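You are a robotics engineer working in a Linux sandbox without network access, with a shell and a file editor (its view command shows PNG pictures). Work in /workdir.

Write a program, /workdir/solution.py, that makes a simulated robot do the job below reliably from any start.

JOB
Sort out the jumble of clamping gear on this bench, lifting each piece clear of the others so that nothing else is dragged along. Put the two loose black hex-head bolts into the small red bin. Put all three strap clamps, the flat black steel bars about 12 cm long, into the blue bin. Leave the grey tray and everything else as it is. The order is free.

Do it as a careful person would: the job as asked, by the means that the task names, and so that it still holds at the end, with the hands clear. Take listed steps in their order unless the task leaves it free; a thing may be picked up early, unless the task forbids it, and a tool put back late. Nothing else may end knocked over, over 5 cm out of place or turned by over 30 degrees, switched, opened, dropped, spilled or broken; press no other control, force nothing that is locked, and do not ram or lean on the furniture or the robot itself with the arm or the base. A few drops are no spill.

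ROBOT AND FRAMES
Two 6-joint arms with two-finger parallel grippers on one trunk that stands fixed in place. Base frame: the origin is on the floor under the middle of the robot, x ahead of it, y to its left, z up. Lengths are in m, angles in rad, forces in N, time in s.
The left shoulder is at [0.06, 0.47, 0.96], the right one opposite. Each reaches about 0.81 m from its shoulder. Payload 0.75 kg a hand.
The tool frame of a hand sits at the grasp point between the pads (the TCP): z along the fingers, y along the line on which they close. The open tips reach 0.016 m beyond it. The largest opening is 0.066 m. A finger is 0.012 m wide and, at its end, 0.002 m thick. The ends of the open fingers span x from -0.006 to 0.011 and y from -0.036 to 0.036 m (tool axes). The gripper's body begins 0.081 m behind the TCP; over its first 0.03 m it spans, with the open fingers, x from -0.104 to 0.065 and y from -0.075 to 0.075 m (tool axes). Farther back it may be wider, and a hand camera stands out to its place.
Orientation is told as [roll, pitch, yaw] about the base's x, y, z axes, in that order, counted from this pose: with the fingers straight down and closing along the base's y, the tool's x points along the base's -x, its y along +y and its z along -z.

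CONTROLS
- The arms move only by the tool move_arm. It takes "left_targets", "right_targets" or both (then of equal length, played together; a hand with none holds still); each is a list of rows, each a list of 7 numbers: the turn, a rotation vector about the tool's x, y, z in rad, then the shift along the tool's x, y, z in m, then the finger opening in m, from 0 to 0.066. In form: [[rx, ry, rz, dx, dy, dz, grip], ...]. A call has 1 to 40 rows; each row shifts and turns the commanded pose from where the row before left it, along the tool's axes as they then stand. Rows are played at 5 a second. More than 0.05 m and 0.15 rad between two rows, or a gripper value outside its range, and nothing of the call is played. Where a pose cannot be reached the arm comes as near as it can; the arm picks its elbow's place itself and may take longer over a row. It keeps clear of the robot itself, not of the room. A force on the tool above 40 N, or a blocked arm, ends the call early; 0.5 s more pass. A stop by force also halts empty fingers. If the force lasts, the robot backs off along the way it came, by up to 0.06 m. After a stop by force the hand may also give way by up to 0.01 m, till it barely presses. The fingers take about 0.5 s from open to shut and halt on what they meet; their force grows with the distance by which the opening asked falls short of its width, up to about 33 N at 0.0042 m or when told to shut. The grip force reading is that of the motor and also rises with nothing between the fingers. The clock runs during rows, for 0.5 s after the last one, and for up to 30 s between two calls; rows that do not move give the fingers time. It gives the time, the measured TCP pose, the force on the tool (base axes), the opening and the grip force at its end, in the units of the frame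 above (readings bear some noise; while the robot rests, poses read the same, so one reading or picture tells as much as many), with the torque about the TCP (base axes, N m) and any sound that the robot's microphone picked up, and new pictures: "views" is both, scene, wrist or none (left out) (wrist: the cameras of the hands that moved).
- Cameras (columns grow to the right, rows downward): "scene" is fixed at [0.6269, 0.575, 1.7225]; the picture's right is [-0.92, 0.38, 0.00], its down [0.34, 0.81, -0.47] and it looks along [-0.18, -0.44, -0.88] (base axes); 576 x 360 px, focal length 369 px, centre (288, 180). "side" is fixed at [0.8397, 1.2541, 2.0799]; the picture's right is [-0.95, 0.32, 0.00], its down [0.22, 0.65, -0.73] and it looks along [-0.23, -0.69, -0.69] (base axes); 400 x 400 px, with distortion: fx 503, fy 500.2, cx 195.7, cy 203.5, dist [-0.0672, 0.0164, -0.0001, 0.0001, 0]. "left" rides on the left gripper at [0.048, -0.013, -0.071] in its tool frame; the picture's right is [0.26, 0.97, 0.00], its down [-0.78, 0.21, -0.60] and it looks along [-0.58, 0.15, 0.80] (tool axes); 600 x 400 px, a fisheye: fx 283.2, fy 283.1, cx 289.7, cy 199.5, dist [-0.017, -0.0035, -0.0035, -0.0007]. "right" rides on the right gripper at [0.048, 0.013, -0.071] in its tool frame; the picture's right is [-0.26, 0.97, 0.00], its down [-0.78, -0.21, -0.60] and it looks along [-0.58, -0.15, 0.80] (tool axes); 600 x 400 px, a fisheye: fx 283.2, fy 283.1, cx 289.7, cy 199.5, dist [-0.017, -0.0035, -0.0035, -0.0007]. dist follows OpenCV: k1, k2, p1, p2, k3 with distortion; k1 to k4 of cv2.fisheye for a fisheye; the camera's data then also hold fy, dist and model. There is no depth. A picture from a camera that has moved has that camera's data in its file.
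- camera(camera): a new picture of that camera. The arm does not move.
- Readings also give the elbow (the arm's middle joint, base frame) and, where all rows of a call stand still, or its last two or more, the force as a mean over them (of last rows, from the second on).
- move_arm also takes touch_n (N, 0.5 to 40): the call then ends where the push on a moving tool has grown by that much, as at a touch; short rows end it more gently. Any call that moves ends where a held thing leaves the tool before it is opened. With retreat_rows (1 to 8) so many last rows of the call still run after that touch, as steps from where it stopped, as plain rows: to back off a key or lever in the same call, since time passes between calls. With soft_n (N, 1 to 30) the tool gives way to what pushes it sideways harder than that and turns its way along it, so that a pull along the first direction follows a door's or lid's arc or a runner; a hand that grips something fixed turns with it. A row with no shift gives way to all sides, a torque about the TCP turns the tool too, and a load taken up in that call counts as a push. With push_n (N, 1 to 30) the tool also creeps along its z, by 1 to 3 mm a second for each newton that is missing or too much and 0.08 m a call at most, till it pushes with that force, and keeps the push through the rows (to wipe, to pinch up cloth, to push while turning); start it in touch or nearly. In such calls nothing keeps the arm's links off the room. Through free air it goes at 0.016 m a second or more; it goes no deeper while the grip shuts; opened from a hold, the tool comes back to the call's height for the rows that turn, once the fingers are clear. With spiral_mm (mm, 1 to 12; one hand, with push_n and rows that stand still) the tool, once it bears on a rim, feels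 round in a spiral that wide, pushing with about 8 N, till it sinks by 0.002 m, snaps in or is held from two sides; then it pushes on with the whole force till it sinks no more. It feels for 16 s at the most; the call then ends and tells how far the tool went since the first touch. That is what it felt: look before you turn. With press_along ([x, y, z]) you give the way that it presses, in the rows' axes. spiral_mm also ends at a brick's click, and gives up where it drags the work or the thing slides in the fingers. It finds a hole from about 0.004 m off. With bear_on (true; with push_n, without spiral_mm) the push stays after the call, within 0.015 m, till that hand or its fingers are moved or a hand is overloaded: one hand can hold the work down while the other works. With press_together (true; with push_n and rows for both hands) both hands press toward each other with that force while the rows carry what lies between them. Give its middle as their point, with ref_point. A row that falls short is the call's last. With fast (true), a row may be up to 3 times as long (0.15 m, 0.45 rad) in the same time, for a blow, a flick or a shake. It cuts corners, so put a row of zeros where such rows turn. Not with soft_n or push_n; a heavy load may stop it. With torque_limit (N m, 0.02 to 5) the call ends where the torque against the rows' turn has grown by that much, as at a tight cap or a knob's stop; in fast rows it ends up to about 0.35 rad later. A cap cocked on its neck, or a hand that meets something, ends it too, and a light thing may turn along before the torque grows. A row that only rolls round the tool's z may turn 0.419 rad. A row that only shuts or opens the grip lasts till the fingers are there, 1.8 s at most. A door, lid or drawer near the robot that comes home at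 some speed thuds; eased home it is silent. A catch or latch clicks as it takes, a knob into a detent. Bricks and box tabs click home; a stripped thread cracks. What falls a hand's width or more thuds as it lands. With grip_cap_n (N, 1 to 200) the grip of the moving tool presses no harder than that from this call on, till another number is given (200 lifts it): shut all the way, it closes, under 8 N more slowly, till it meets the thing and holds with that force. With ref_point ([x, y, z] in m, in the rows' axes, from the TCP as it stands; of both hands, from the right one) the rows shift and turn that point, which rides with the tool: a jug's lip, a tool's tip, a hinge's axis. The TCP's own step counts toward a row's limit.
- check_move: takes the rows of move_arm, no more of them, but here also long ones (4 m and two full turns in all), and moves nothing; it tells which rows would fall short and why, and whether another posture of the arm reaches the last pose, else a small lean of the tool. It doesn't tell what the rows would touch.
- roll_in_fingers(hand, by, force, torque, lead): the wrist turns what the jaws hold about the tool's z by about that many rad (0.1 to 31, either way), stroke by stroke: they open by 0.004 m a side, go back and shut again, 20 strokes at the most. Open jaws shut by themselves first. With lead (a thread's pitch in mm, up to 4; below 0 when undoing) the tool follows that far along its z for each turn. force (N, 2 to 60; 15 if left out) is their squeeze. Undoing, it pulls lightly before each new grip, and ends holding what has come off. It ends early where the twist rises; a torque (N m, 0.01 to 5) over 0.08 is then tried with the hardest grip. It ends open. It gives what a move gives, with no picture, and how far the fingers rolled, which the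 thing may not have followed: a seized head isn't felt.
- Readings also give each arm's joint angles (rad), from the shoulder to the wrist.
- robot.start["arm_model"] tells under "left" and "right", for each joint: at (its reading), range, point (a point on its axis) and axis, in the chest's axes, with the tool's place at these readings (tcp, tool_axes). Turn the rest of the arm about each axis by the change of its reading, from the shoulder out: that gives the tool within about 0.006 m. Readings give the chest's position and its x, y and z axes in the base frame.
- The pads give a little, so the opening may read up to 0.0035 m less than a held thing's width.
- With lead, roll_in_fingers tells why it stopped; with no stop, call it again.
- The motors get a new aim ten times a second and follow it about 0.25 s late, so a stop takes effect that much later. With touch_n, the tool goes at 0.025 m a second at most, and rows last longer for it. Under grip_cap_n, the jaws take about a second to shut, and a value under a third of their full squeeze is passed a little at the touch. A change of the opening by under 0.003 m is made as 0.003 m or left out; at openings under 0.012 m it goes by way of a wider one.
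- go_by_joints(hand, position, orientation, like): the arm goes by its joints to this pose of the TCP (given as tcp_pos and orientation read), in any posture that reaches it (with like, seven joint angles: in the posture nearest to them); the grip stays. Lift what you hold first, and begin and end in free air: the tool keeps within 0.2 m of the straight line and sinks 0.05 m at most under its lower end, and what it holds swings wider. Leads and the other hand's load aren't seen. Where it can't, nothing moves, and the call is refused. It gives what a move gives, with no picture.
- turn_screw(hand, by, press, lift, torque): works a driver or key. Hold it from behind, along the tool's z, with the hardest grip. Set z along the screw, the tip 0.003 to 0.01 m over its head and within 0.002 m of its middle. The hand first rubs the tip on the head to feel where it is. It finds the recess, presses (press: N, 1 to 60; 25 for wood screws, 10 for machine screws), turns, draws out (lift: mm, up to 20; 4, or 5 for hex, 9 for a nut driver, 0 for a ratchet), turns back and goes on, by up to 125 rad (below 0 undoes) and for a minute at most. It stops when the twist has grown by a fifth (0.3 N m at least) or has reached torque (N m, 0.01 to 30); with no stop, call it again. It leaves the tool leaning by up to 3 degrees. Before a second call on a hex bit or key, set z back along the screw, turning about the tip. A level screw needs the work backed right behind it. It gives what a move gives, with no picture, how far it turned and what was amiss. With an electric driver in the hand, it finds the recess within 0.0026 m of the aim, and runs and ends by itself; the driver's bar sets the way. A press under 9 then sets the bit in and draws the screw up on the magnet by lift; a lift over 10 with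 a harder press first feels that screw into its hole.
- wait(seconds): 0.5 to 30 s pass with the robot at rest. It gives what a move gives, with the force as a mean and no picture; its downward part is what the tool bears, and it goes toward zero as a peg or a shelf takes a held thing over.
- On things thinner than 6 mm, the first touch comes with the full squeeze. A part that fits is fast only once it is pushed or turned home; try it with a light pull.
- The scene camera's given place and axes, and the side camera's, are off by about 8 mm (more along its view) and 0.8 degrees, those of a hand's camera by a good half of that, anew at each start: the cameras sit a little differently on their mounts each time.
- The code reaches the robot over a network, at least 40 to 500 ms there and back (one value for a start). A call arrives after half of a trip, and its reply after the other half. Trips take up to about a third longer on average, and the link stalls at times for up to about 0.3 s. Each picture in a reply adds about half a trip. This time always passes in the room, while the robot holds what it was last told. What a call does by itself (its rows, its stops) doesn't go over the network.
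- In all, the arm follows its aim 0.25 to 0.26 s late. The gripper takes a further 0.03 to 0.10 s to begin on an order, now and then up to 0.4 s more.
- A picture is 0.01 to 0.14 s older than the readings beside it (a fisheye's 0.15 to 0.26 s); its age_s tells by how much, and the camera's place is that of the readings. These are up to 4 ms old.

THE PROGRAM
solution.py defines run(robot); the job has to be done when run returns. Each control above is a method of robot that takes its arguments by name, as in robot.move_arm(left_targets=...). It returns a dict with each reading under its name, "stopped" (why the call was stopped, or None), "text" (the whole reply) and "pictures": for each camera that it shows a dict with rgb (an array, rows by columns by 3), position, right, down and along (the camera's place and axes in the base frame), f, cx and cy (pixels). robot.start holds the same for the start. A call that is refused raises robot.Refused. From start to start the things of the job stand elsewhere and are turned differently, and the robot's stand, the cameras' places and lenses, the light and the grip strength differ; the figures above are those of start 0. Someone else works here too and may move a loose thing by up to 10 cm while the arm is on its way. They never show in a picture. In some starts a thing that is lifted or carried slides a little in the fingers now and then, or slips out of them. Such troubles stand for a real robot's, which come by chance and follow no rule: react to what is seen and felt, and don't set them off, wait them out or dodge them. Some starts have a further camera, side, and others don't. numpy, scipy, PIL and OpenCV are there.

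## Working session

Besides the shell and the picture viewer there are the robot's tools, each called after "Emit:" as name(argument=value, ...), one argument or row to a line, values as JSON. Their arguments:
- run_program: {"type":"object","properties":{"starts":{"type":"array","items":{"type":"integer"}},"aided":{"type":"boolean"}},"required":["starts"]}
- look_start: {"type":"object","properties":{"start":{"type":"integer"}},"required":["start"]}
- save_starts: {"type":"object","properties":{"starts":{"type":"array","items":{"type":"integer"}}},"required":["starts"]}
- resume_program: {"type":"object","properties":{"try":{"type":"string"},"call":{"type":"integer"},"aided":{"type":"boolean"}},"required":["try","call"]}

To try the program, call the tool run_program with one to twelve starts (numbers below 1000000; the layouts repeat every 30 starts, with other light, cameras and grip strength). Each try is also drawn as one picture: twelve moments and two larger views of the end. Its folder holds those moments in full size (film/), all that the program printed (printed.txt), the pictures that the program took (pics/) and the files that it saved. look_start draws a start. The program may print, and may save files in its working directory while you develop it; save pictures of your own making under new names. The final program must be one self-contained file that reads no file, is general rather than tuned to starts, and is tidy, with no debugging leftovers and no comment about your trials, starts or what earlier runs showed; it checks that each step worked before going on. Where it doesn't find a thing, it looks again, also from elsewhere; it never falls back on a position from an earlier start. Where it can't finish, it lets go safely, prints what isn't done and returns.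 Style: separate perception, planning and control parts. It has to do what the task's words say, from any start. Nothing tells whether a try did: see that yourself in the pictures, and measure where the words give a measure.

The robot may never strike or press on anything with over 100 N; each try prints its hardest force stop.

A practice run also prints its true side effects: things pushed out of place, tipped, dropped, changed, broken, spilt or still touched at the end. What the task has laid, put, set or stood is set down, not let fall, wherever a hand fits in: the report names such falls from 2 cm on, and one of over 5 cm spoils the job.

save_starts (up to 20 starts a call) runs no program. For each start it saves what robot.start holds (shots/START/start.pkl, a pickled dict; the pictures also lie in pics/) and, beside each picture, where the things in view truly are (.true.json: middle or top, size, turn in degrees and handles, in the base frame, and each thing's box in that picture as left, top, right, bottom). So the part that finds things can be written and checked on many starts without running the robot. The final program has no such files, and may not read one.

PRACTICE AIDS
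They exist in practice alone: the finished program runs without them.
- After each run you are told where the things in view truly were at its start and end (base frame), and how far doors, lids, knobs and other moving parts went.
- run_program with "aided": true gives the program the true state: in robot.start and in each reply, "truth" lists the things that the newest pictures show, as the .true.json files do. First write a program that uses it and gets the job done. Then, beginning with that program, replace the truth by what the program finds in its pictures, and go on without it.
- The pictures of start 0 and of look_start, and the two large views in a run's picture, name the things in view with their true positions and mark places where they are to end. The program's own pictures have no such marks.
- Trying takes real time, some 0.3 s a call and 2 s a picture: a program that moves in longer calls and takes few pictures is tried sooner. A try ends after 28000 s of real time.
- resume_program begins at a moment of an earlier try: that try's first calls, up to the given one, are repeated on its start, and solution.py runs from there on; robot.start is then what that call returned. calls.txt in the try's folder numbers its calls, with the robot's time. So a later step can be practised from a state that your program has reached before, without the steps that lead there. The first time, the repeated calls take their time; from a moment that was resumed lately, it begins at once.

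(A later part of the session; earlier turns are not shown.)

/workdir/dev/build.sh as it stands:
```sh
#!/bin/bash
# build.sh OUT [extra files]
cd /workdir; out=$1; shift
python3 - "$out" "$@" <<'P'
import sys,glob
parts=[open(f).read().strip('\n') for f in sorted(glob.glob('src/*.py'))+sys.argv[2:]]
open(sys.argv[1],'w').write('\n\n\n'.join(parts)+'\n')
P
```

View /tmp/m.png

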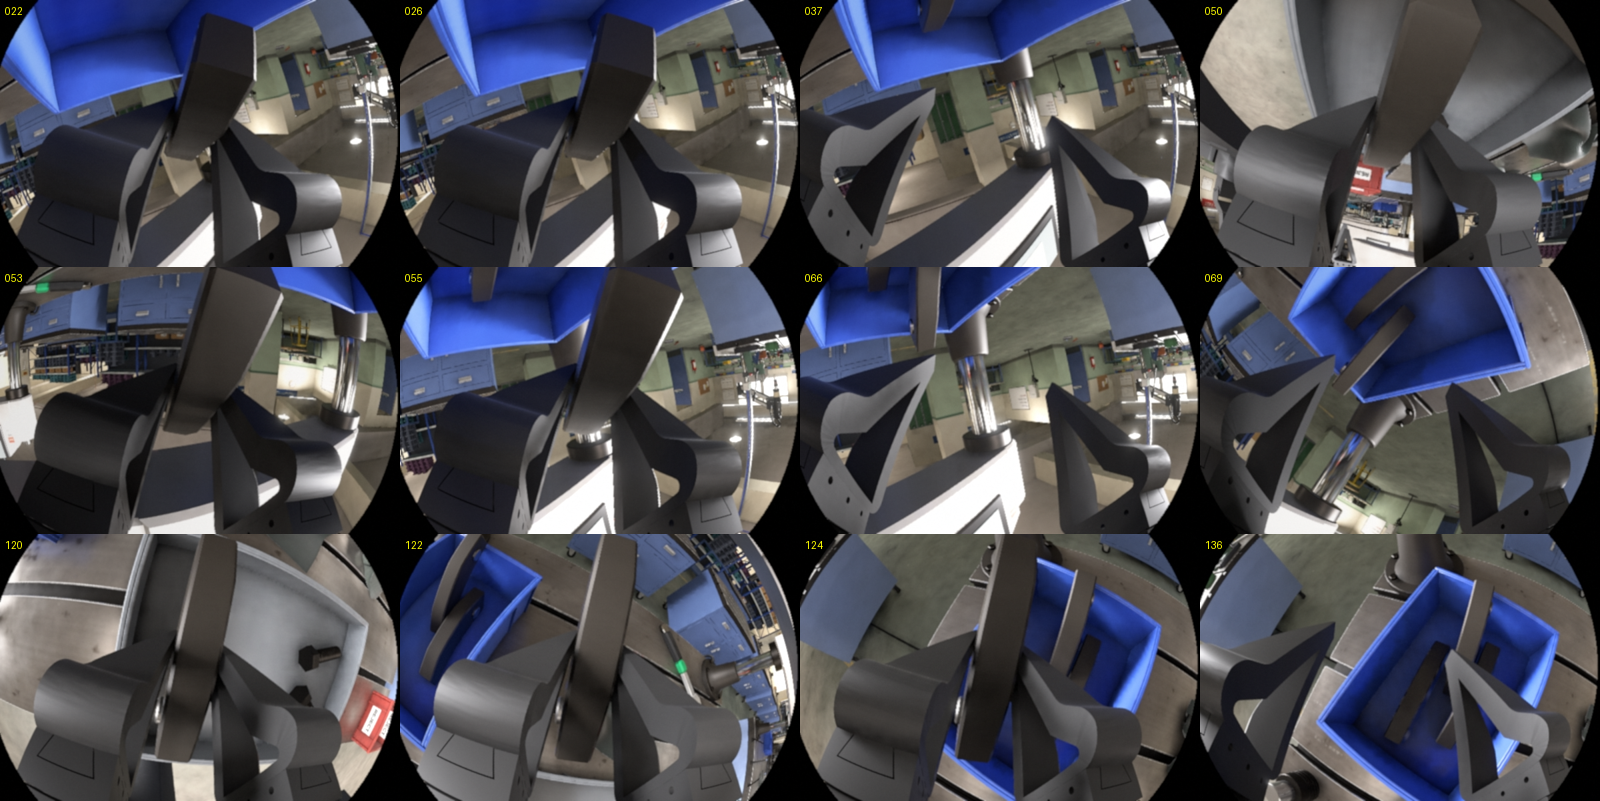

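```bash
cd /workdir; cat dev/z21.py; cat src/66_place.py; cat src/50_scene.py
```

```text
"""z21.py run lastpic: the real Job with kinematic moves, fed with a clean run's pictures; states with a load -> z21.pkl"""
from y6 import *
import sol
name,last=sys.argv[1],int(sys.argv[2]); D='/workdir/runs/%s/pics/'%name
def pic(f): p=json.load(open(D+f+'.json')); p['rgb']=np.array(Image.open(D+f+'.png').convert('RGB')); return p
class R:
    class Refused(Exception): pass
    start=dict(start(int(name.split('start')[1])%30))
R.start['pictures']={c:pic('000_'+c) for c in ('scene','side','left','right') if os.path.exists(D+'000_%s.png'%c)}
NOM={s:inverse(read_pose(start(0),s))@View(start(0)['pictures'][s]).pose for s in ('left','right')}
for s in NOM:
    p=View(R.start['pictures'][s]).pose@inverse(NOM[s]); R.start[s+'_tcp_pos']=p[:3,3]; R.start[s+'_orientation']=Rotation.from_matrix(p[:3,:3]@FINGERS_DOWN).as_euler('xyz')
job=Job(R()); sc=job.scene; fs=[f[:-4] for f in sorted(os.listdir(D)) if f.endswith('png') and f[:3]!='000']; S=[]; cur=['']
class Done(BaseException): pass
def mk(w):
    h=w.hand; tk=w.take
    def follow(path,pace=BRISK,may_touch=False):
        if h.load and may_touch and lowest(h.arm.tool_pose(path[-1])@h.load.pose,h.load.shape.corners)<BENCH_TOP+.002: return .005*UP
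        h.joints=np.array(path[-1]); h.reading=h.motors.tool_pose(h.joints)
        if not h.load and h.opening>0: h.width=h.opening
        return np.zeros(3)
    def grip(o): h.opening=o; h.width=o or w.gw-.0003
    def picture():
        f=cur[0]=fs.pop(0)
        if int(f[:3])>last: raise Done
        p=pic(f); r=View(p).pose@inverse(NOM[h.side]); g=gap_between(r,h.reading); print(f,'off %d mm %.2f'%(1e3*g[0],g[1]),'WRONG SIDE'*(f[4:]!=h.side),flush=True)
        h.reading=r; h.joints=h.motors.joints(r); return p
    def take(p,g): w.gw=g.width; print('  take',where(p.pose)); tk(p,g)
    h.follow,h.grip,h.picture,w.take=follow,grip,picture,take
for w in job.workers: mk(w)
PC=sol.plan_carry
def pc(arm,q,load,*a,**k):
    r=PC(arm,q,load,*a,**k)
    if job.active.hand.load:
        print('  carry',k.get('duck'),I(load.pose[:3,3]),r and '%.1f %s'%(r.cost,where(arm.tool_pose(r.way_down[-1])@load.pose)),'| bin',where(sc.blue_bin.pose),'beam',where(sc.beam.pose),[where(t.pose) for t in sc.presumed() if t.shape is CLAMP],flush=True)
        S.append(dict(pic=cur[0],side=job.active.hand.side,offset=arm.offset,joints=q,load=load.pose,lie=load.lie,things=[(t.name,t.pose) for t in sc.presumed()]))
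    return r
sol.plan_carry=pc
try: job.run()
except Done: pass
pickle.dump(S,open('z21.pkl','wb'))
# --------------------------------------------------------------------------------------
# Planning: places in a bin
# --------------------------------------------------------------------------------------

# Each kind of way down: the hand's outward lean at the floor, its further lean at the rim,
# and how far it sinks while it shifts across.
WAY_KINDS = box((0.0, 0.13, 0.26), (0.0, 0.2), (0.0, 0.034))
RELEASE_PLAY = 0.011  # by how much the fingers open to let go
NO_LANE = 9.0  # the cost of leaving a piece no room in its bin

# Where a piece goes, how many are to follow it, and the arm that is to take it out again, if any.
Goal = collections.namedtuple("Goal", "container to_follow taker", defaults=(0, None))
Carry = collections.namedtuple("Carry", "cost route way_down")


def lanes_in(shape, size):
    """Where pieces of a size can lie side by side in a bin, with room for the fingers.

    Each row holds: pattern, lane, x, y, yaw. The lanes of one pattern fit beside each other.
    """
    inner, rows = 2 * (shape.half - WALL), []
    pitch, border = size[1] + 0.016, size[1] / 2 + 0.026
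    patterns = itertools.product((0, 1), (2, 3, 4), np.linspace(-0.34, 0.34, 5))
    for pattern, (way, count, skew) in enumerate(patterns):
        slack = (inner[1 - way] - (count - 1) * pitch - 2 * border) / (count + 1)
        if not -0.002 < slack < 0.016:
            continue
        free = (inner[way] - size[0]) / 2 - 0.011
        alongs = np.linspace(0, free, 1 + round(free / 0.025))
        for lane, along, flip in itertools.product(range(count), {*alongs, *-alongs}, (0, np.pi)):
            across = (lane - (count - 1) / 2) * (pitch + slack)
            x, y = np.roll((along, across), way)
            rows.append((pattern, lane, x, y, way * np.pi / 2 + flip + skew))
    return np.array(rows)


def ways_down(arm, load, container, lanes, top, floor, least_upper):
    """Postures from above a bin's rim down to each spot, by all the kinds of way there are.

    A slanted way enters over the pattern's nearest spot and shifts across under the rim.
    """
    corners = carry(load.lie, load.shape.corners)
    middle = (corners.min(0) + corners.max(0)) / 2
    spots = container.pose @ make_pose(lanes[:, 2:5] * (1, 1, 0), about(2, lanes[:, 4]))
    outward = spots[:, :3, 3] - arm.shoulder
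    same_pattern = lanes[:, :1] == lanes[:, 0]
    nearest = np.where(same_pattern, np.linalg.norm(outward, axis=1), np.inf).argmin(1)
    lean, entry_lean, dip = WAY_KINDS.T[..., None]
    shares, progress = np.array([(1, 0.85, 0.45, 0, 0), (0, 0.55, 0.9, 1, 100)])
    levels = np.maximum(top - np.where(dip > 0, dip, 0.057) * progress, floor)
    leans = lean + entry_lean * (levels - floor) / (top - floor)
    shifts = (outward[nearest] - outward)[:, None, None] * ((dip > 0) * shares)[..., None]
    turns = unit(np.cross(outward, UP))[:, None, None] * leans[..., None]
    upright = spots @ make_pose(-middle) @ load.lie @ inverse(load.pose)
    poses = reached = nudged(upright[:, None, None], np.concatenate([shifts, turns], -1))
    for _ in range(5):
        misses = levels - lowest(reached, carry(load.pose, load.shape.corners))
        poses = shifted(poses, np.multiply.outer(misses, UP))
        ways = arm.with_upper_arm(arm.joints(poses), least_upper)
        ways = arm.with_elbow(ways, np.minimum(ways[..., -1:, ELBOW], EASY_ELBOW))
        reached = arm.tool_pose(ways)
    return ways.reshape(-1, len(shares), 6)


def awkwardness(arm, ways, load, floor):
    """A cost for each way down: for straining the arm, and for leaving the load high or tilted."""
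    poses, kinds = arm.tool_pose(ways), np.tile(WAY_KINDS, (len(ways) // len(WAY_KINDS), 1))
    lying = poses[:, -1] @ load.pose @ inverse(load.lie)
    fall = lying[:, 2, 3] + lowest(load.lie, load.shape.corners) - floor
    swing = np.ptp(ways, axis=1).max(-1)
    stretching = np.ptp(np.minimum(ways[:, :-1, ELBOW], STRETCHED), axis=1) * (kinds[:, 2] > 0)
    return ((arm.strain(ways) + low_body_cost(poses)).max(-1) + (fall / 0.012) ** 2
            + 12 * (1 - lying[:, 2, 2]) + kinds @ (0, 2, 9) + 60 * stretching
            + np.where(swing < 1.0, swing ** 2, np.inf))


def costs_left_over(keys, lane_of, costs, to_follow):
    """For each way down, what it will cost the pieces to follow to take the lanes beside it."""
    lane_costs = np.array([costs[lane_of == i].min(initial=NO_LANE) for i in range(len(keys))])
    left_over = np.zeros(len(costs))
    for i, (pattern, lane) in enumerate(keys):
        others = sorted(lane_costs[(keys[:, 0] == pattern) & (keys[:, 1] != lane)])
        left_over[lane_of == i] = 0.5 * sum((others + [NO_LANE] * to_follow)[:to_follow])
    return left_over


def costs_of_taking(arm, poses):
    """How hard an arm finds it to take a piece at each of the poses: far off, or crosswise."""
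    outward = (poses[:, :3, 3] - arm.shoulder) * (1, 1, 0)
    alignment = np.abs((unit(outward) * poses[:, :3, 0]).sum(1))
    return 30 * np.maximum(np.linalg.norm(outward, axis=1) - 0.4, 0) + 8 * (1 - alignment)


def place_options(arm, start, load, width, goal, obstacles, top, floor):
    """Ways down into a container, with their costs and those that they leave to later steps.

    The pieces to follow no longer count for a way at whose top the hand has arrived.
    """
    lanes = lanes_in(goal.container.shape, np.ptp(carry(load.lie, load.shape.corners), axis=0))
    least_upper = least_upper_for(load.shape, start)
    ways = ways_down(arm, load, goal.container, lanes, top, floor, least_upper)
    change = np.abs(ways[:, 0] - start).sum(-1)
    costs = awkwardness(arm, ways, load, floor) + 0.05 * change ** 2

    keys, lane_of = np.unique(lanes[:, :2].repeat(len(WAY_KINDS), 0), axis=0, return_inverse=True)
    points = hand_points(width + RELEASE_PLAY / 2, load)
    kept = np.flatnonzero(costs < min(costs.min() + 5, HOPELESS))
    rough = crowding(arm.swept(ways[kept][:, (0, 3, 4)], points[::8]), obstacles).max(-1)
    order = kept[np.argsort(costs[kept] + rough)]
    kept = np.concatenate([order[lane_of[order] == lane][:5] for lane in range(len(keys))])
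    costs = costs[kept] + crowding(arm.swept(ways[kept], points), obstacles).max(-1)
    left_over = costs_left_over(keys, lane_of[kept], costs, goal.to_follow)
    left_over = (left_over + 1.2) * np.minimum(change[kept] / 0.6, 1)
    if goal.taker:
        left_over += costs_of_taking(goal.taker, arm.tool_pose(ways[kept, -1]) @ load.pose)
    return costs, left_over, ways[kept]


def plan_carry(arm, start, load, width, goal, obstacles, detours=0, duck=0.0):
    """The best Carry that brings a load to its Goal, or None.

    Only where the container's floor has no room is the load laid on what is there already.
    """
    tops = [top_of(thing) + 0.002 for thing in obstacles
            if thing.shape is load.shape and lies_in(thing, goal.container)]
    for storey, floor in enumerate([BENCH_TOP + FLOOR] + sorted(tops)[-1:]):
        costs, left_over, ways = place_options(
            arm, start, load, width, goal, obstacles, CARRY_HEIGHTS[0] - duck, floor)
        totals = np.where(costs < HOPELESS, costs + left_over, np.inf)
        best = Carry(np.inf, None, None)
        for i in np.argsort(totals)[:8]:
            if totals[i] < best.cost - 1.5:
                cost, route = plan_route(
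                    arm, start, ways[i, 0], width, obstacles, load, detours, duck)
                if cost < HOPELESS and cost + totals[i] < best.cost:
                    best = Carry(cost + totals[i], route, ways[i])
        if best.route is not None:
            return best._replace(cost=best.cost + storey * HOPELESS)
    return None


def up_to_rim(arm, route, load, container):
    """A long route only as far as a container's rim, where it pays to look again."""
    poses = arm.tool_pose(route)
    corners = carry(inverse(container.pose) @ poses @ load.pose, load.shape.corners)
    near = np.argmax((np.abs(corners[..., :2]) - container.shape.half).max(-1).min(-1) < 0.025)
    return route[:near] if gap_between(poses[0], poses[near])[0] > 0.07 else route
# --------------------------------------------------------------------------------------
# Perception: the scene, kept up to date picture by picture
# --------------------------------------------------------------------------------------

FOUND_SPREADS = {OVERHEAD: level_spread(0.03, 0.05), CONTAINER: level_spread(0.03, 0.1),
                 PIECE: level_spread(0.003, 0.05)}
BORNE_OUT, BELIED = 0.55, 0.38  # a picture's support that confirms a thing's place, or refutes it
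IN_PLACE = 0.8  # the support from which a container has not even been pushed a little
PLAINLY_THERE = 0.63  # the score with which one picture is enough to give a thing another place
NEAR_GAPS = ((0.007, 0.12), (0.02, 0.3))  # shift and turn of a thing that was nudged, or pushed
SLANTS = (0.0, 0.2, -0.2, 0.45, -0.45, 0.68, -0.68)  # of a piece that has one end on something
END_FOR_END = make_pose((CLAMP.low[0] + CLAMP.high[0], 0, 0), about(2, np.pi))


def levelled(pose):
    """The upright pose on the bench under a pose."""
    return make_pose((*pose[:2, 3], BENCH_TOP), about(2, np.arctan2(pose[1, 0], pose[0, 0])))


def settled(shape, pose):
    """The pose in which a piece comes to rest when it is let go just above the floor."""
    lie = max(shape.lies, key=lambda lie: lie[2, :3] @ pose[2, :3])
    return levelled(pose @ inverse(lie)) @ lie


def facing(pose, other):
    """A container's pose, turned half round if that brings it nearer to another."""
    return pose @ make_pose(axes=about(2, np.pi * (pose[:3, 0] @ other[:3, 0] < 0)))


def spots_in(container, step):
    return spots_around(container.pose, container.shape.half - 0.012, step)


def top_of(thing):
    return carry(thing.pose, thing.shape.corners)[:, 2].max()


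def lies_in(thing, container):
    if thing.pose is None or container.pose is None or container.shape.rank != CONTAINER:
        return False
    place = (inverse(container.pose) @ thing.pose)[:3, 3]
    room = (*container.shape.half - WALL, container.shape.height + 0.005)
    return bool((np.abs(place) < room).all())


def is_stowed(piece, container):
    """Whether a piece lies in a container without leaning on its rim."""
    return lies_in(piece, container) and top_of(piece) < top_of(container) + 0.018


class Camera(Thing):
    """A fixed camera with its newest view."""

    def __init__(self, name, picture):
        self.view, self.mount, self.spread = View(picture), np.eye(4), spread_of(0.008, 0.014)
        super().__init__(name, pose=self.view.pose)

    def take(self, picture):
        self.view = View(picture)
        self.view.pose = self.pose @ self.mount


class HandCamera(Camera):
    """A camera that rides on a tool. Its pose is the true pose of that tool."""

    def __init__(self, side, picture, reading, width):
        super().__init__(side, picture)
        self.mount = find_mount(self.view, inverse(reading) @ self.view.pose, width)
        self.pose, self.reading, self.spread = reading, reading, spread_of(0.006, 0.05)
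        self.view.pose = reading @ self.mount
        self.hide(finger_shape(width), np.eye(4))

    @property
    def offset(self):
        """The twist from the tool's reading to its true pose."""
        return twist_between(self.reading, self.pose)

    def hide(self, shape, pose):
        covered = self.view.cover(shape.solids, inverse(self.mount) @ pose, 4)
        self.view.clear = self.view.clear & ~covered

    def advance(self, picture, reading, width, load):
        """Takes a new view, and tells how much doubt the way to it has added."""
        shift, angle = gap_between(self.reading, reading)
        travel = min(shift + 0.1 * angle, 0.3)
        self.pose, self.reading = nudged(reading, self.offset), reading
        self.view = View(picture)
        self.hide(finger_shape(width), np.eye(4))
        if load:
            self.view.pose = self.mount
            load.pose = find_in_fingers(self.view, load.shape, load.pose, -self.pose[2, :3])
            self.hide(load.shape, load.pose)
        self.view.pose = self.pose @ self.mount
        return spread_of(0.001 + 0.01 * travel, 0.005 + 0.06 * travel)


class Scene:
    """What is on the bench. A thing whose place is not known has no pose."""

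    def __init__(self, cameras):
        self.beam, self.tray = Thing("tapping arm", BEAM), Thing("tray", TRAY)
        self.blue_bin, self.red_bin = Thing("blue bin", BLUE_BIN), Thing("red bin", RED_BIN)
        self.clamps = [Thing("strap clamp", CLAMP) for _ in range(3)]
        self.bolts = [Thing("bolt", BOLT) for _ in range(2)]
        self.containers = [self.tray, self.blue_bin, self.red_bin]
        self.fixtures, self.pieces = [self.beam] + self.containers, self.clamps + self.bolts
        self.cameras, self.recent, self.never_seen = cameras, [], self.pieces
        self.estimate = Estimate(cameras + self.fixtures + self.pieces)
        for camera in cameras:
            self.estimate.loosen(camera, camera.spread)

    def known(self, but=None):
        return [t for t in self.fixtures + self.pieces if t.pose is not None and t is not but]

    def presumed(self, but=None):
        """What is known, and the missing pieces that were last seen in a bin."""
        unseen = [Thing(piece.name, piece.shape, piece.last_seen)
                  for piece in self.pieces if piece.pose is None]
        return self.known(but) + [piece for piece in unseen
                                  if lies_in(piece, self.blue_bin) or lies_in(piece, self.red_bin)]

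    def obstacles(self, but=None):
        """What is presumed to be on the bench, and the rest of the tapping arms."""
        return self.presumed(but) + [Thing(self.beam.name, shape, self.beam.pose @ pose)
                                     for shape, pose in BESIDE_BEAM if self.beam.pose is not None]

    def lose(self, thing):
        """Notes that a thing is gone from its place, with all that lay in it."""
        thing.contents = {piece: inverse(thing.pose) @ piece.pose
                          for piece in self.pieces if lies_in(piece, thing)}
        for lost in [thing, *thing.contents]:
            lost.last_seen, lost.pose = lost.pose, None
        self.recent = []

    def place(self, thing, pose):
        """Notes where a thing has been found, with all that lay in it."""
        pose = facing(pose, thing.last_seen) if thing.contents else pose
        self.estimate.place(thing, pose, FOUND_SPREADS[thing.shape.rank])
        self.never_seen = [piece for piece in self.never_seen if piece is not thing]
        for piece, inside in thing.contents.items():
            self.place(piece, pose @ inside)

    def stir(self, place, distance=0.002):
        """Allows for the things around a place having been nudged about that far by a hand."""
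        self.recent = []
        for thing in self.known(self.beam):
            if np.linalg.norm(thing.pose[:3, 3] - place) < 0.17:
                self.estimate.loosen(thing, level_spread(distance, distance / thing.shape.radius))

    def register(self, camera, things):
        """Sets a camera and some things right by the camera's newest view."""
        camera.view.pose = camera.pose @ camera.mount
        outlines = {thing: outline_of(camera.view, thing, self.known()) for thing in things}
        if sum(len(outline.points) for outline in outlines.values()) >= 20:
            guess = self.estimate.aim(camera, outlines.values())
            shown = [thing for thing in things if len(outlines[thing].points)]
            self.estimate.absorb(camera, guess, shown, self.known())

    def register_afresh(self, saved, things):
        """Sets all cameras right, beginning from the estimate before the things were found."""
        poses = {thing: thing.pose for thing in things if thing.pose is not None}
        self.estimate.restore(saved)
        for thing, pose in poses.items():
            self.place(thing, pose)
        for camera in self.cameras:
            self.register(camera, self.known())
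        for camera in self.cameras:
            camera.view.pose = camera.pose @ camera.mount

    def find_fixtures(self):
        """Looks for the missing large things in the newest views of all cameras."""
        saved, self.recent = self.estimate.saved(), [camera.view for camera in self.cameras]
        missing = [thing for thing in self.fixtures if thing.pose is None]
        for thing in missing:
            if thing in self.containers:
                thing.pose = self.vote(thing.shape)
                self.register_afresh(saved, missing)
        for thing in [thing for thing in missing if thing.pose is None] + missing:
            unfound = thing.pose is None
            centre, half = (WORK_AREA, WORK_HALF) if unfound else (thing.pose, (0.1, 0.1))
            search = Search(self.recent, thing.shape, centre[:3, 3], self.known(thing))
            found = search.candidates(spots_around(centre, half, thing.shape.step))
            found.append((0.38 if unfound else search.judge(thing.pose)[0], thing.pose))
            thing.pose = max(found, key=lambda candidate: candidate[0])[1]
        self.register_afresh(saved, missing)
        self.recent = []

    def vote(self, shape):
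        """The pose on which views agree best, although their cameras are not yet set right."""
        spots = spots_around(WORK_AREA, WORK_HALF, shape.step)
        loose = [self.estimate.doubt(camera)[3, 3] > 0.02 ** 2 for camera in self.cameras]
        searches = [Search([camera.view], shape, WORK_AREA[:3, 3], self.known())
                    for camera in self.cameras]
        lists = [search.candidates(spots, tilting) for search, tilting in zip(searches, loose)]

        def alike(a, b):
            twist = twist_between(a, b)
            return np.linalg.norm(twist[:3]) < 0.06 and (twist[5] + 0.25) % np.pi < 0.5

        def votes(pose):
            return sum(max((score ** 4 for score, other in found if alike(pose, other)), default=0)
                       for found in lists)

        tallies = [(votes(pose) + score ** 4 * (0.1 if tilting else 0.5), pose)
                   for tilting, found in zip(loose, lists) for score, pose in found]
        tally, pose = max(tallies, key=lambda entry: entry[0], default=(0, None))
        return levelled(pose) if tally ** 0.25 > 0.55 else None

    def see(self, camera):
        """Takes in the newest view of a hand's camera, and follows what has been moved."""
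        saved = self.estimate.saved()
        self.register(camera, self.known())
        for container in self.containers:
            if container.pose is not None and self.support(container, camera.view) < IN_PLACE:
                saved = self.follow_push(container, camera, saved)
        doubted = [thing for thing in self.known(self.beam)
                   if self.support(thing, camera.view) < BORNE_OUT]
        if doubted:
            self.estimate.restore(saved)
            doubted += [piece for piece in self.pieces if any(lies_in(piece, t) for t in doubted)]
            self.register(camera, [thing for thing in self.known() if thing not in doubted])
            for thing in self.known():
                if thing in doubted and thing.pose is not None:
                    self.trace(thing, camera)
        for clamp in self.clamps:
            if clamp.pose is not None and self.support(clamp, camera.view, unseen=0.0):
                self.check_way_round(clamp, camera)
        self.recent = self.recent[-4:] + [camera.view]

    def follow_push(self, container, camera, unregistered):
        """Shifts a container with its contents, if a view fits that better than leaving them.

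        Takes and gives the estimate as it is without that view.
        """
        registered, old_support = self.estimate.saved(), self.support(container, camera.view)
        pose = best_nearby(camera.view, container.shape, container.pose, self.known(container))
        self.estimate.restore(unregistered)
        push = pose @ inverse(container.pose)
        for thing in [piece for piece in self.pieces if lies_in(piece, container)] + [container]:
            spread = level_spread(0.003, 0.003 / thing.shape.radius)
            self.estimate.place(thing, push @ thing.pose, spread)
        pushed = self.estimate.saved()
        self.register(camera, self.known())
        if self.support(container, camera.view, unseen=0.0) > max(old_support, BORNE_OUT) + 0.06:
            self.recent = []
            return pushed
        self.estimate.restore(registered)
        camera.view.pose = camera.pose @ camera.mount
        return unregistered

    def check_way_round(self, clamp, camera):
        """Turns a clamp's pose end for end if that fits better. Only a view of its side tells."""
        view, others = camera.view, self.known(clamp)
        if abs(unit(view.pose[:3, 3] - clamp.pose[:3, 3]) @ clamp.pose[:3, 1]) > 0.25:
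            share, pose = fit_along(view, CLAMP, clamp.pose @ END_FOR_END, others)
            if share > fit_along(view, CLAMP, clamp.pose, others)[0] + 0.04:
                self.place(clamp, pose)
                self.register(camera, [clamp])

    def support(self, thing, view, unseen=1.0):
        """How well a view bears a thing out, or `unseen` if it shows too little of it to tell."""
        outline = outline_of(view, thing, self.known())
        distance = np.linalg.norm(view.pose[:3, 3] - thing.pose[:3, 3])
        least_share, most_distance = (0.45, 0.28) if thing in self.pieces else (0.25, 0.45)
        if outline.share_in_view < least_share or distance > most_distance:
            return unseen
        return support([outline.match(1.5)], 0.65)

    def better_place(self, thing, view):
        """The score and pose with which a view shows a thing better than where it is taken to be.

        Most things stay where they are, so near places are favoured.
        """
        def merit(candidate):
            score, pose = candidate
            return score + 0.08 * sum(within(pose, thing.pose, *gap) for gap in NEAR_GAPS)

        shape = thing.shape
        search = Search([view], shape, thing.pose[:3, 3], self.presumed(thing))
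        spots = spots_around(levelled(thing.pose), (0.12, 0.12), shape.step)
        for container in self.containers:
            if shape.rank == PIECE and lies_in(thing, container):
                spots = spots_in(container, shape.step)
        found = search.candidates(spots, shape.rank == CONTAINER, guesses=[thing.pose])
        best = max(found, key=merit, default=(0, thing.pose))
        is_better = merit(best) > PLAINLY_THERE and best[0] > search.judge(thing.pose)[0] + 0.1
        return best if is_better else (0, None)

    def trace(self, thing, camera):
        """Looks for a thing around the place where a view fails to show it.

        What shows elsewhere may also be a piece of its kind that has not been seen so far.
        """
        view, shape = camera.view, thing.shape
        if self.support(thing, view) < BORNE_OUT:
            score, pose = self.better_place(thing, view)
            twins = [piece for piece in self.never_seen if piece.shape is shape]
            if score and twins and not overlaps(shape, pose, thing):
                self.place(twins[0], pose)
                self.trace(thing, camera)
                return
            if score or self.support(thing, view) < BELIED:
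                self.lose(thing)
            if score and (shape.rank == PIECE or score > 0.7):
                self.place(thing, pose if shape.rank == PIECE else levelled(pose))
        if thing.pose is not None:
            self.register(camera, [thing])

    def areas_around(self, lead):
        """Spots where a piece may lie, area by area from a place on, and whether each has walls."""
        def remoteness(area):
            spots, walled = area
            return np.linalg.norm(spots - lead, axis=1).min() - 0.015 * walled

        lead = np.r_[lead[:2], BENCH_TOP]
        areas = [(spots_in(t, BOLT.step), True) for t in self.containers if t.pose is not None]
        for centre in lead + box((0, -0.2, 0.2), (0, -0.2, 0.2), [0]):
            if (np.abs(centre - WORK_AREA[:3, 3])[:2] < WORK_HALF).all():
                areas.append((spots_around(make_pose(centre), (0.11, 0.11), BOLT.step), False))
        return sorted(areas, key=remoteness)

    def find_pieces(self, camera, spots, least, tilting):
        """Looks for the missing pieces in the recent views, taking the clearest first.

        Once the newest view belies what has been found, the older ones no longer count.
        """
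        views = self.recent[::-1]
        for slant in SLANTS if tilting else SLANTS[:1]:
            for _ in self.pieces:
                missing = {piece.shape: piece for piece in self.pieces if piece.pose is None}
                found = [(0, None, None)]
                for shape, piece in missing.items():
                    search = Search(views, shape, spots.mean(0), self.known())
                    found += [(*entry, piece) for entry in search.candidates(spots, tilting, slant)]
                score, pose, piece = max(found, key=lambda entry: entry[0])
                if score < least:
                    break
                self.place(piece, pose)
                self.trace(piece, camera)
                if piece.pose is None:
                    views = [camera.view]
```

```bash
cd /workdir; python3 - <<'P'
from PIL import Image, ImageDraw
names='043 045 050 069 072 074 077 081 083 098 100 113'.split()
W=Image.new('RGB',(1600,801))
for i,n in enumerate(names):
    im=Image.open(f'runs/072_start308/pics/{n}_left.png').convert('RGB').resize((400,267))
    ImageDraw.Draw(im).text((5,5),n,fill=(255,255,0))
    W.paste(im,(400*(i%4),267*(i//4)))
W.save('/tmp/m.png')
P
export OMP_NUM_THREADS=1; dev/build.sh dev/sol.py; cd dev; timeout 560 python3 z21.py 072_start308 136 2>&1 | cut -c1-260
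```

```text
004_left off 2 mm 0.00 
007_left off 0 mm 0.01 
  take [538 -16 796] 90
010_left off 3 mm 0.00 
012_left off 3 mm 0.01 
017_left off 28 mm 0.01 
  carry 0.0 [-2  1 19] 13.4 [680 240 800] -170 | bin [706 235 776] -9 beam [ 590 -179  776] -119 ['[522  58 797] 0', '[476 -17 797] 90']
020_left off 8 mm 0.17 
  carry 0.0 [ 1  2 20] 9.0 [679 241 800] -179 | bin [706 235 776] -9 beam [ 590 -179  776] -119 ['[522  58 797] 0', '[476 -17 797] 90']
022_left off 25 mm 0.15 
  carry 0.0 [ 8  2 20] 6.5 [677 241 804] 171 | bin [706 235 776] -9 beam [ 590 -179  776] -119 ['[522  58 797] 0', '[476 -17 797] 90']
026_left off 30 mm 0.13 
  carry 0.0 [12  3 16] 8.0 [684 278 802] -179 | bin [706 235 776] -9 beam [ 590 -179  776] -119 ['[522  58 797] 0', '[476 -17 797] 90']
037_left off 64 mm 0.22 
  carry 0.0 [12  3 16] 9.0 [715 238 805] -179 | bin [710 239 776] -9 beam [ 590 -179  776] -119 ['[522  58 797] 0', '[476 -17 797] 90']
040_left off 102 mm 0.80 
  carry 0.0 [18  2 28] 3.1 [681 244 797] 170 | bin [708 239 776] -9 beam [ 591 -179  776] -119 ['[523  58 797] 0', '[476 -17 797] 90']
043_left off 322 mm 1.41 
  carry 0.0 [20  2 27] 4.6 [682 243 797] 170 | bin [709 239 776] -9 beam [ 591 -179  776] -119 ['[522  58 797] 0', '[476 -17 797] 90']
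Setback: the hand did not get over the blue bin
045_left off 203 mm 0.74 
  carry 0.0 [26  1 43] 8.3 [688 279 797] 151 | bin [709 239 776] -9 beam [ 591 -179  776] -119 ['[523  58 797] 0', '[476 -17 797] 90']
050_left off 246 mm 0.71 
  carry 0.0 [34  1 55] 16.1 [673 214 800] -169 | bin [709 239 776] -9 beam [ 591 -179  776] -119 ['[523  58 797] 0', '[476 -17 797] 90']
053_left off 34 mm 0.39 
  carry 0.0 [37  2 59] 5.7 [707 204 799] -169 | bin [709 239 776] -9 beam [ 591 -179  776] -119 ['[522  58 797] 0', '[476 -17 797] 90']
055_left off 75 mm 0.45 
  carry 0.0 [36  2 62] 8.0 [743 238 800] -169 | bin [709 239 776] -9 beam [ 591 -179  776] -119 ['[522  58 797] 0', '[476 -17 797] 90']
066_left off 29 mm 0.34 
  carry 0.0 [36  2 62] 4.2 [704 209 798] -169 | bin [709 239 776] -9 beam [ 591 -179  776] -119 ['[522  58 797] 0', '[476 -17 797] 90']
069_left off 87 mm 1.11 
  carry 0.0 [29  3 66] 3.9 [676 207 797] -179 | bin [709 239 776] -9 beam [ 591 -179  776] -119 ['[522  58 797] 0', '[476 -17 797] 90']
072_left off 99 mm 0.39 
  carry 0.0 [43  2 78] 8.0 [746 270 797] 170 | bin [709 239 776] -9 beam [ 591 -179  776] -119 ['[522  58 797] 0', '[476 -17 797] 90']
Setback: the hand did not get over the blue bin
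074_left off 160 mm 1.11 
  carry 0.0 [47  2 84] 6.3 [682 244 797] -169 | bin [709 239 776] -9 beam [ 591 -179  776] -119 ['[522  58 797] 0', '[476 -17 797] 90']
077_left off 120 mm 1.39 
  carry 0.0 [49  1 88] 6.4 [717 274 797] 151 | bin [709 239 776] -9 beam [ 591 -179  776] -119 ['[523  59 796] 0', '[476 -17 797] 90']
081_left off 107 mm 2.71 
  carry 0.0 [46  2 91] 9.0 [709 203 800] -169 | bin [709 239 776] -9 beam [ 591 -179  776] -119 ['[522  59 796] 0', '[476 -17 797] 90']
083_left off 109 mm 3.13 
  carry 0.0 [46  2 90] 9.4 [739 233 798] 161 | bin [708 239 776] -9 beam [ 591 -179  776] -119 ['[522  59 796] 0', '[476 -17 797] 90']
098_left off 282 mm 2.85 
  carry 0.0 [55  1 96] 6.2 [740 234 797] -169 | bin [708 238 776] -9 beam [ 591 -179  776] -119 ['[522  59 797] 0', '[476 -17 797] 90']
100_left off 166 mm 0.99 
  carry 0.0 [ 61   0 101] 9.2 [734 197 797] -169 | bin [708 238 776] -9 beam [ 591 -179  776] -119 ['[522  59 797] 0', '[476 -17 797] 90']
113_left off 136 mm 1.27 
  carry 0.0 [ 65   0 102] 17.9 [648 246 797] 100 | bin [708 238 776] -9 beam [ 591 -179  776] -119 ['[522  59 797] 0', '[476 -17 797] 90']
Setback: the hand did not get over the blue bin
115_left off 204 mm 1.96 
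  carry 0.0 [ 79   0 108] 24.2 [689 239 797] 100 | bin [708 238 776] -9 beam [ 591 -179  776] -119 ['[522  59 797] 0', '[476 -17 797] 90']
120_left off 244 mm 2.31 
  carry 0.0 [ 79   0 108] None | bin [708 238 776] -9 beam [ 591 -179  776] -119 ['[521  59 797] 1', '[476 -17 797] 90']
  carry 0.005 [ 79   0 108] None | bin [708 238 776] -9 beam [ 591 -179  776] -119 ['[521  59 797] 1', '[476 -17 797] 90']
  carry 0.009 [ 79   0 108] None | bin [708 238 776] -9 beam [ 591 -179  776] -119 ['[521  59 797] 1', '[476 -17 797] 90']
Setback: there is no way into the blue bin
122_left off 190 mm 0.75 
  carry 0.0 [ 61   1 112] None | bin [708 238 776] -9 beam [ 590 -179  776] -119 ['[522  59 797] 1', '[476 -17 797] 90']
  carry 0.005 [ 61   1 112] None | bin [708 238 776] -9 beam [ 590 -179  776] -119 ['[522  59 797] 1', '[476 -17 797] 90']
  carry 0.009 [ 61   1 112] None | bin [708 238 776] -9 beam [ 590 -179  776] -119 ['[522  59 797] 1', '[476 -17 797] 90']
Setback: there is no way into the blue bin
124_left off 175 mm 0.77 
  carry 0.0 [ 61   1 112] None | bin [708 238 776] -9 beam [ 590 -179  776] -119 ['[523  59 797] 1', '[476 -17 797] 90']
  carry 0.005 [ 61   1 112] 28.0 [657 242 802] 99 | bin [708 238 776] -9 beam [ 590 -179  776] -119 ['[523  59 797] 1', '[476 -17 797] 90']
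136_left off 96 mm 2.84 
  carry 0.0 [ 36   2 121] None | bin [708 238 776] -9 beam [ 590 -179  776] -119 ['[523  59 797] 1', '[476 -17 797] 90']
  carry 0.005 [ 36   2 121] None | bin [708 238 776] -9 beam [ 590 -179  776] -119 ['[523  59 797] 1', '[476 -17 797] 90']
  carry 0.009 [ 36   2 121] None | bin [708 238 776] -9 beam [ 590 -179  776] -119 ['[523  59 797] 1', '[476 -17 797] 90']
Setback: there is no way into the blue bin
```

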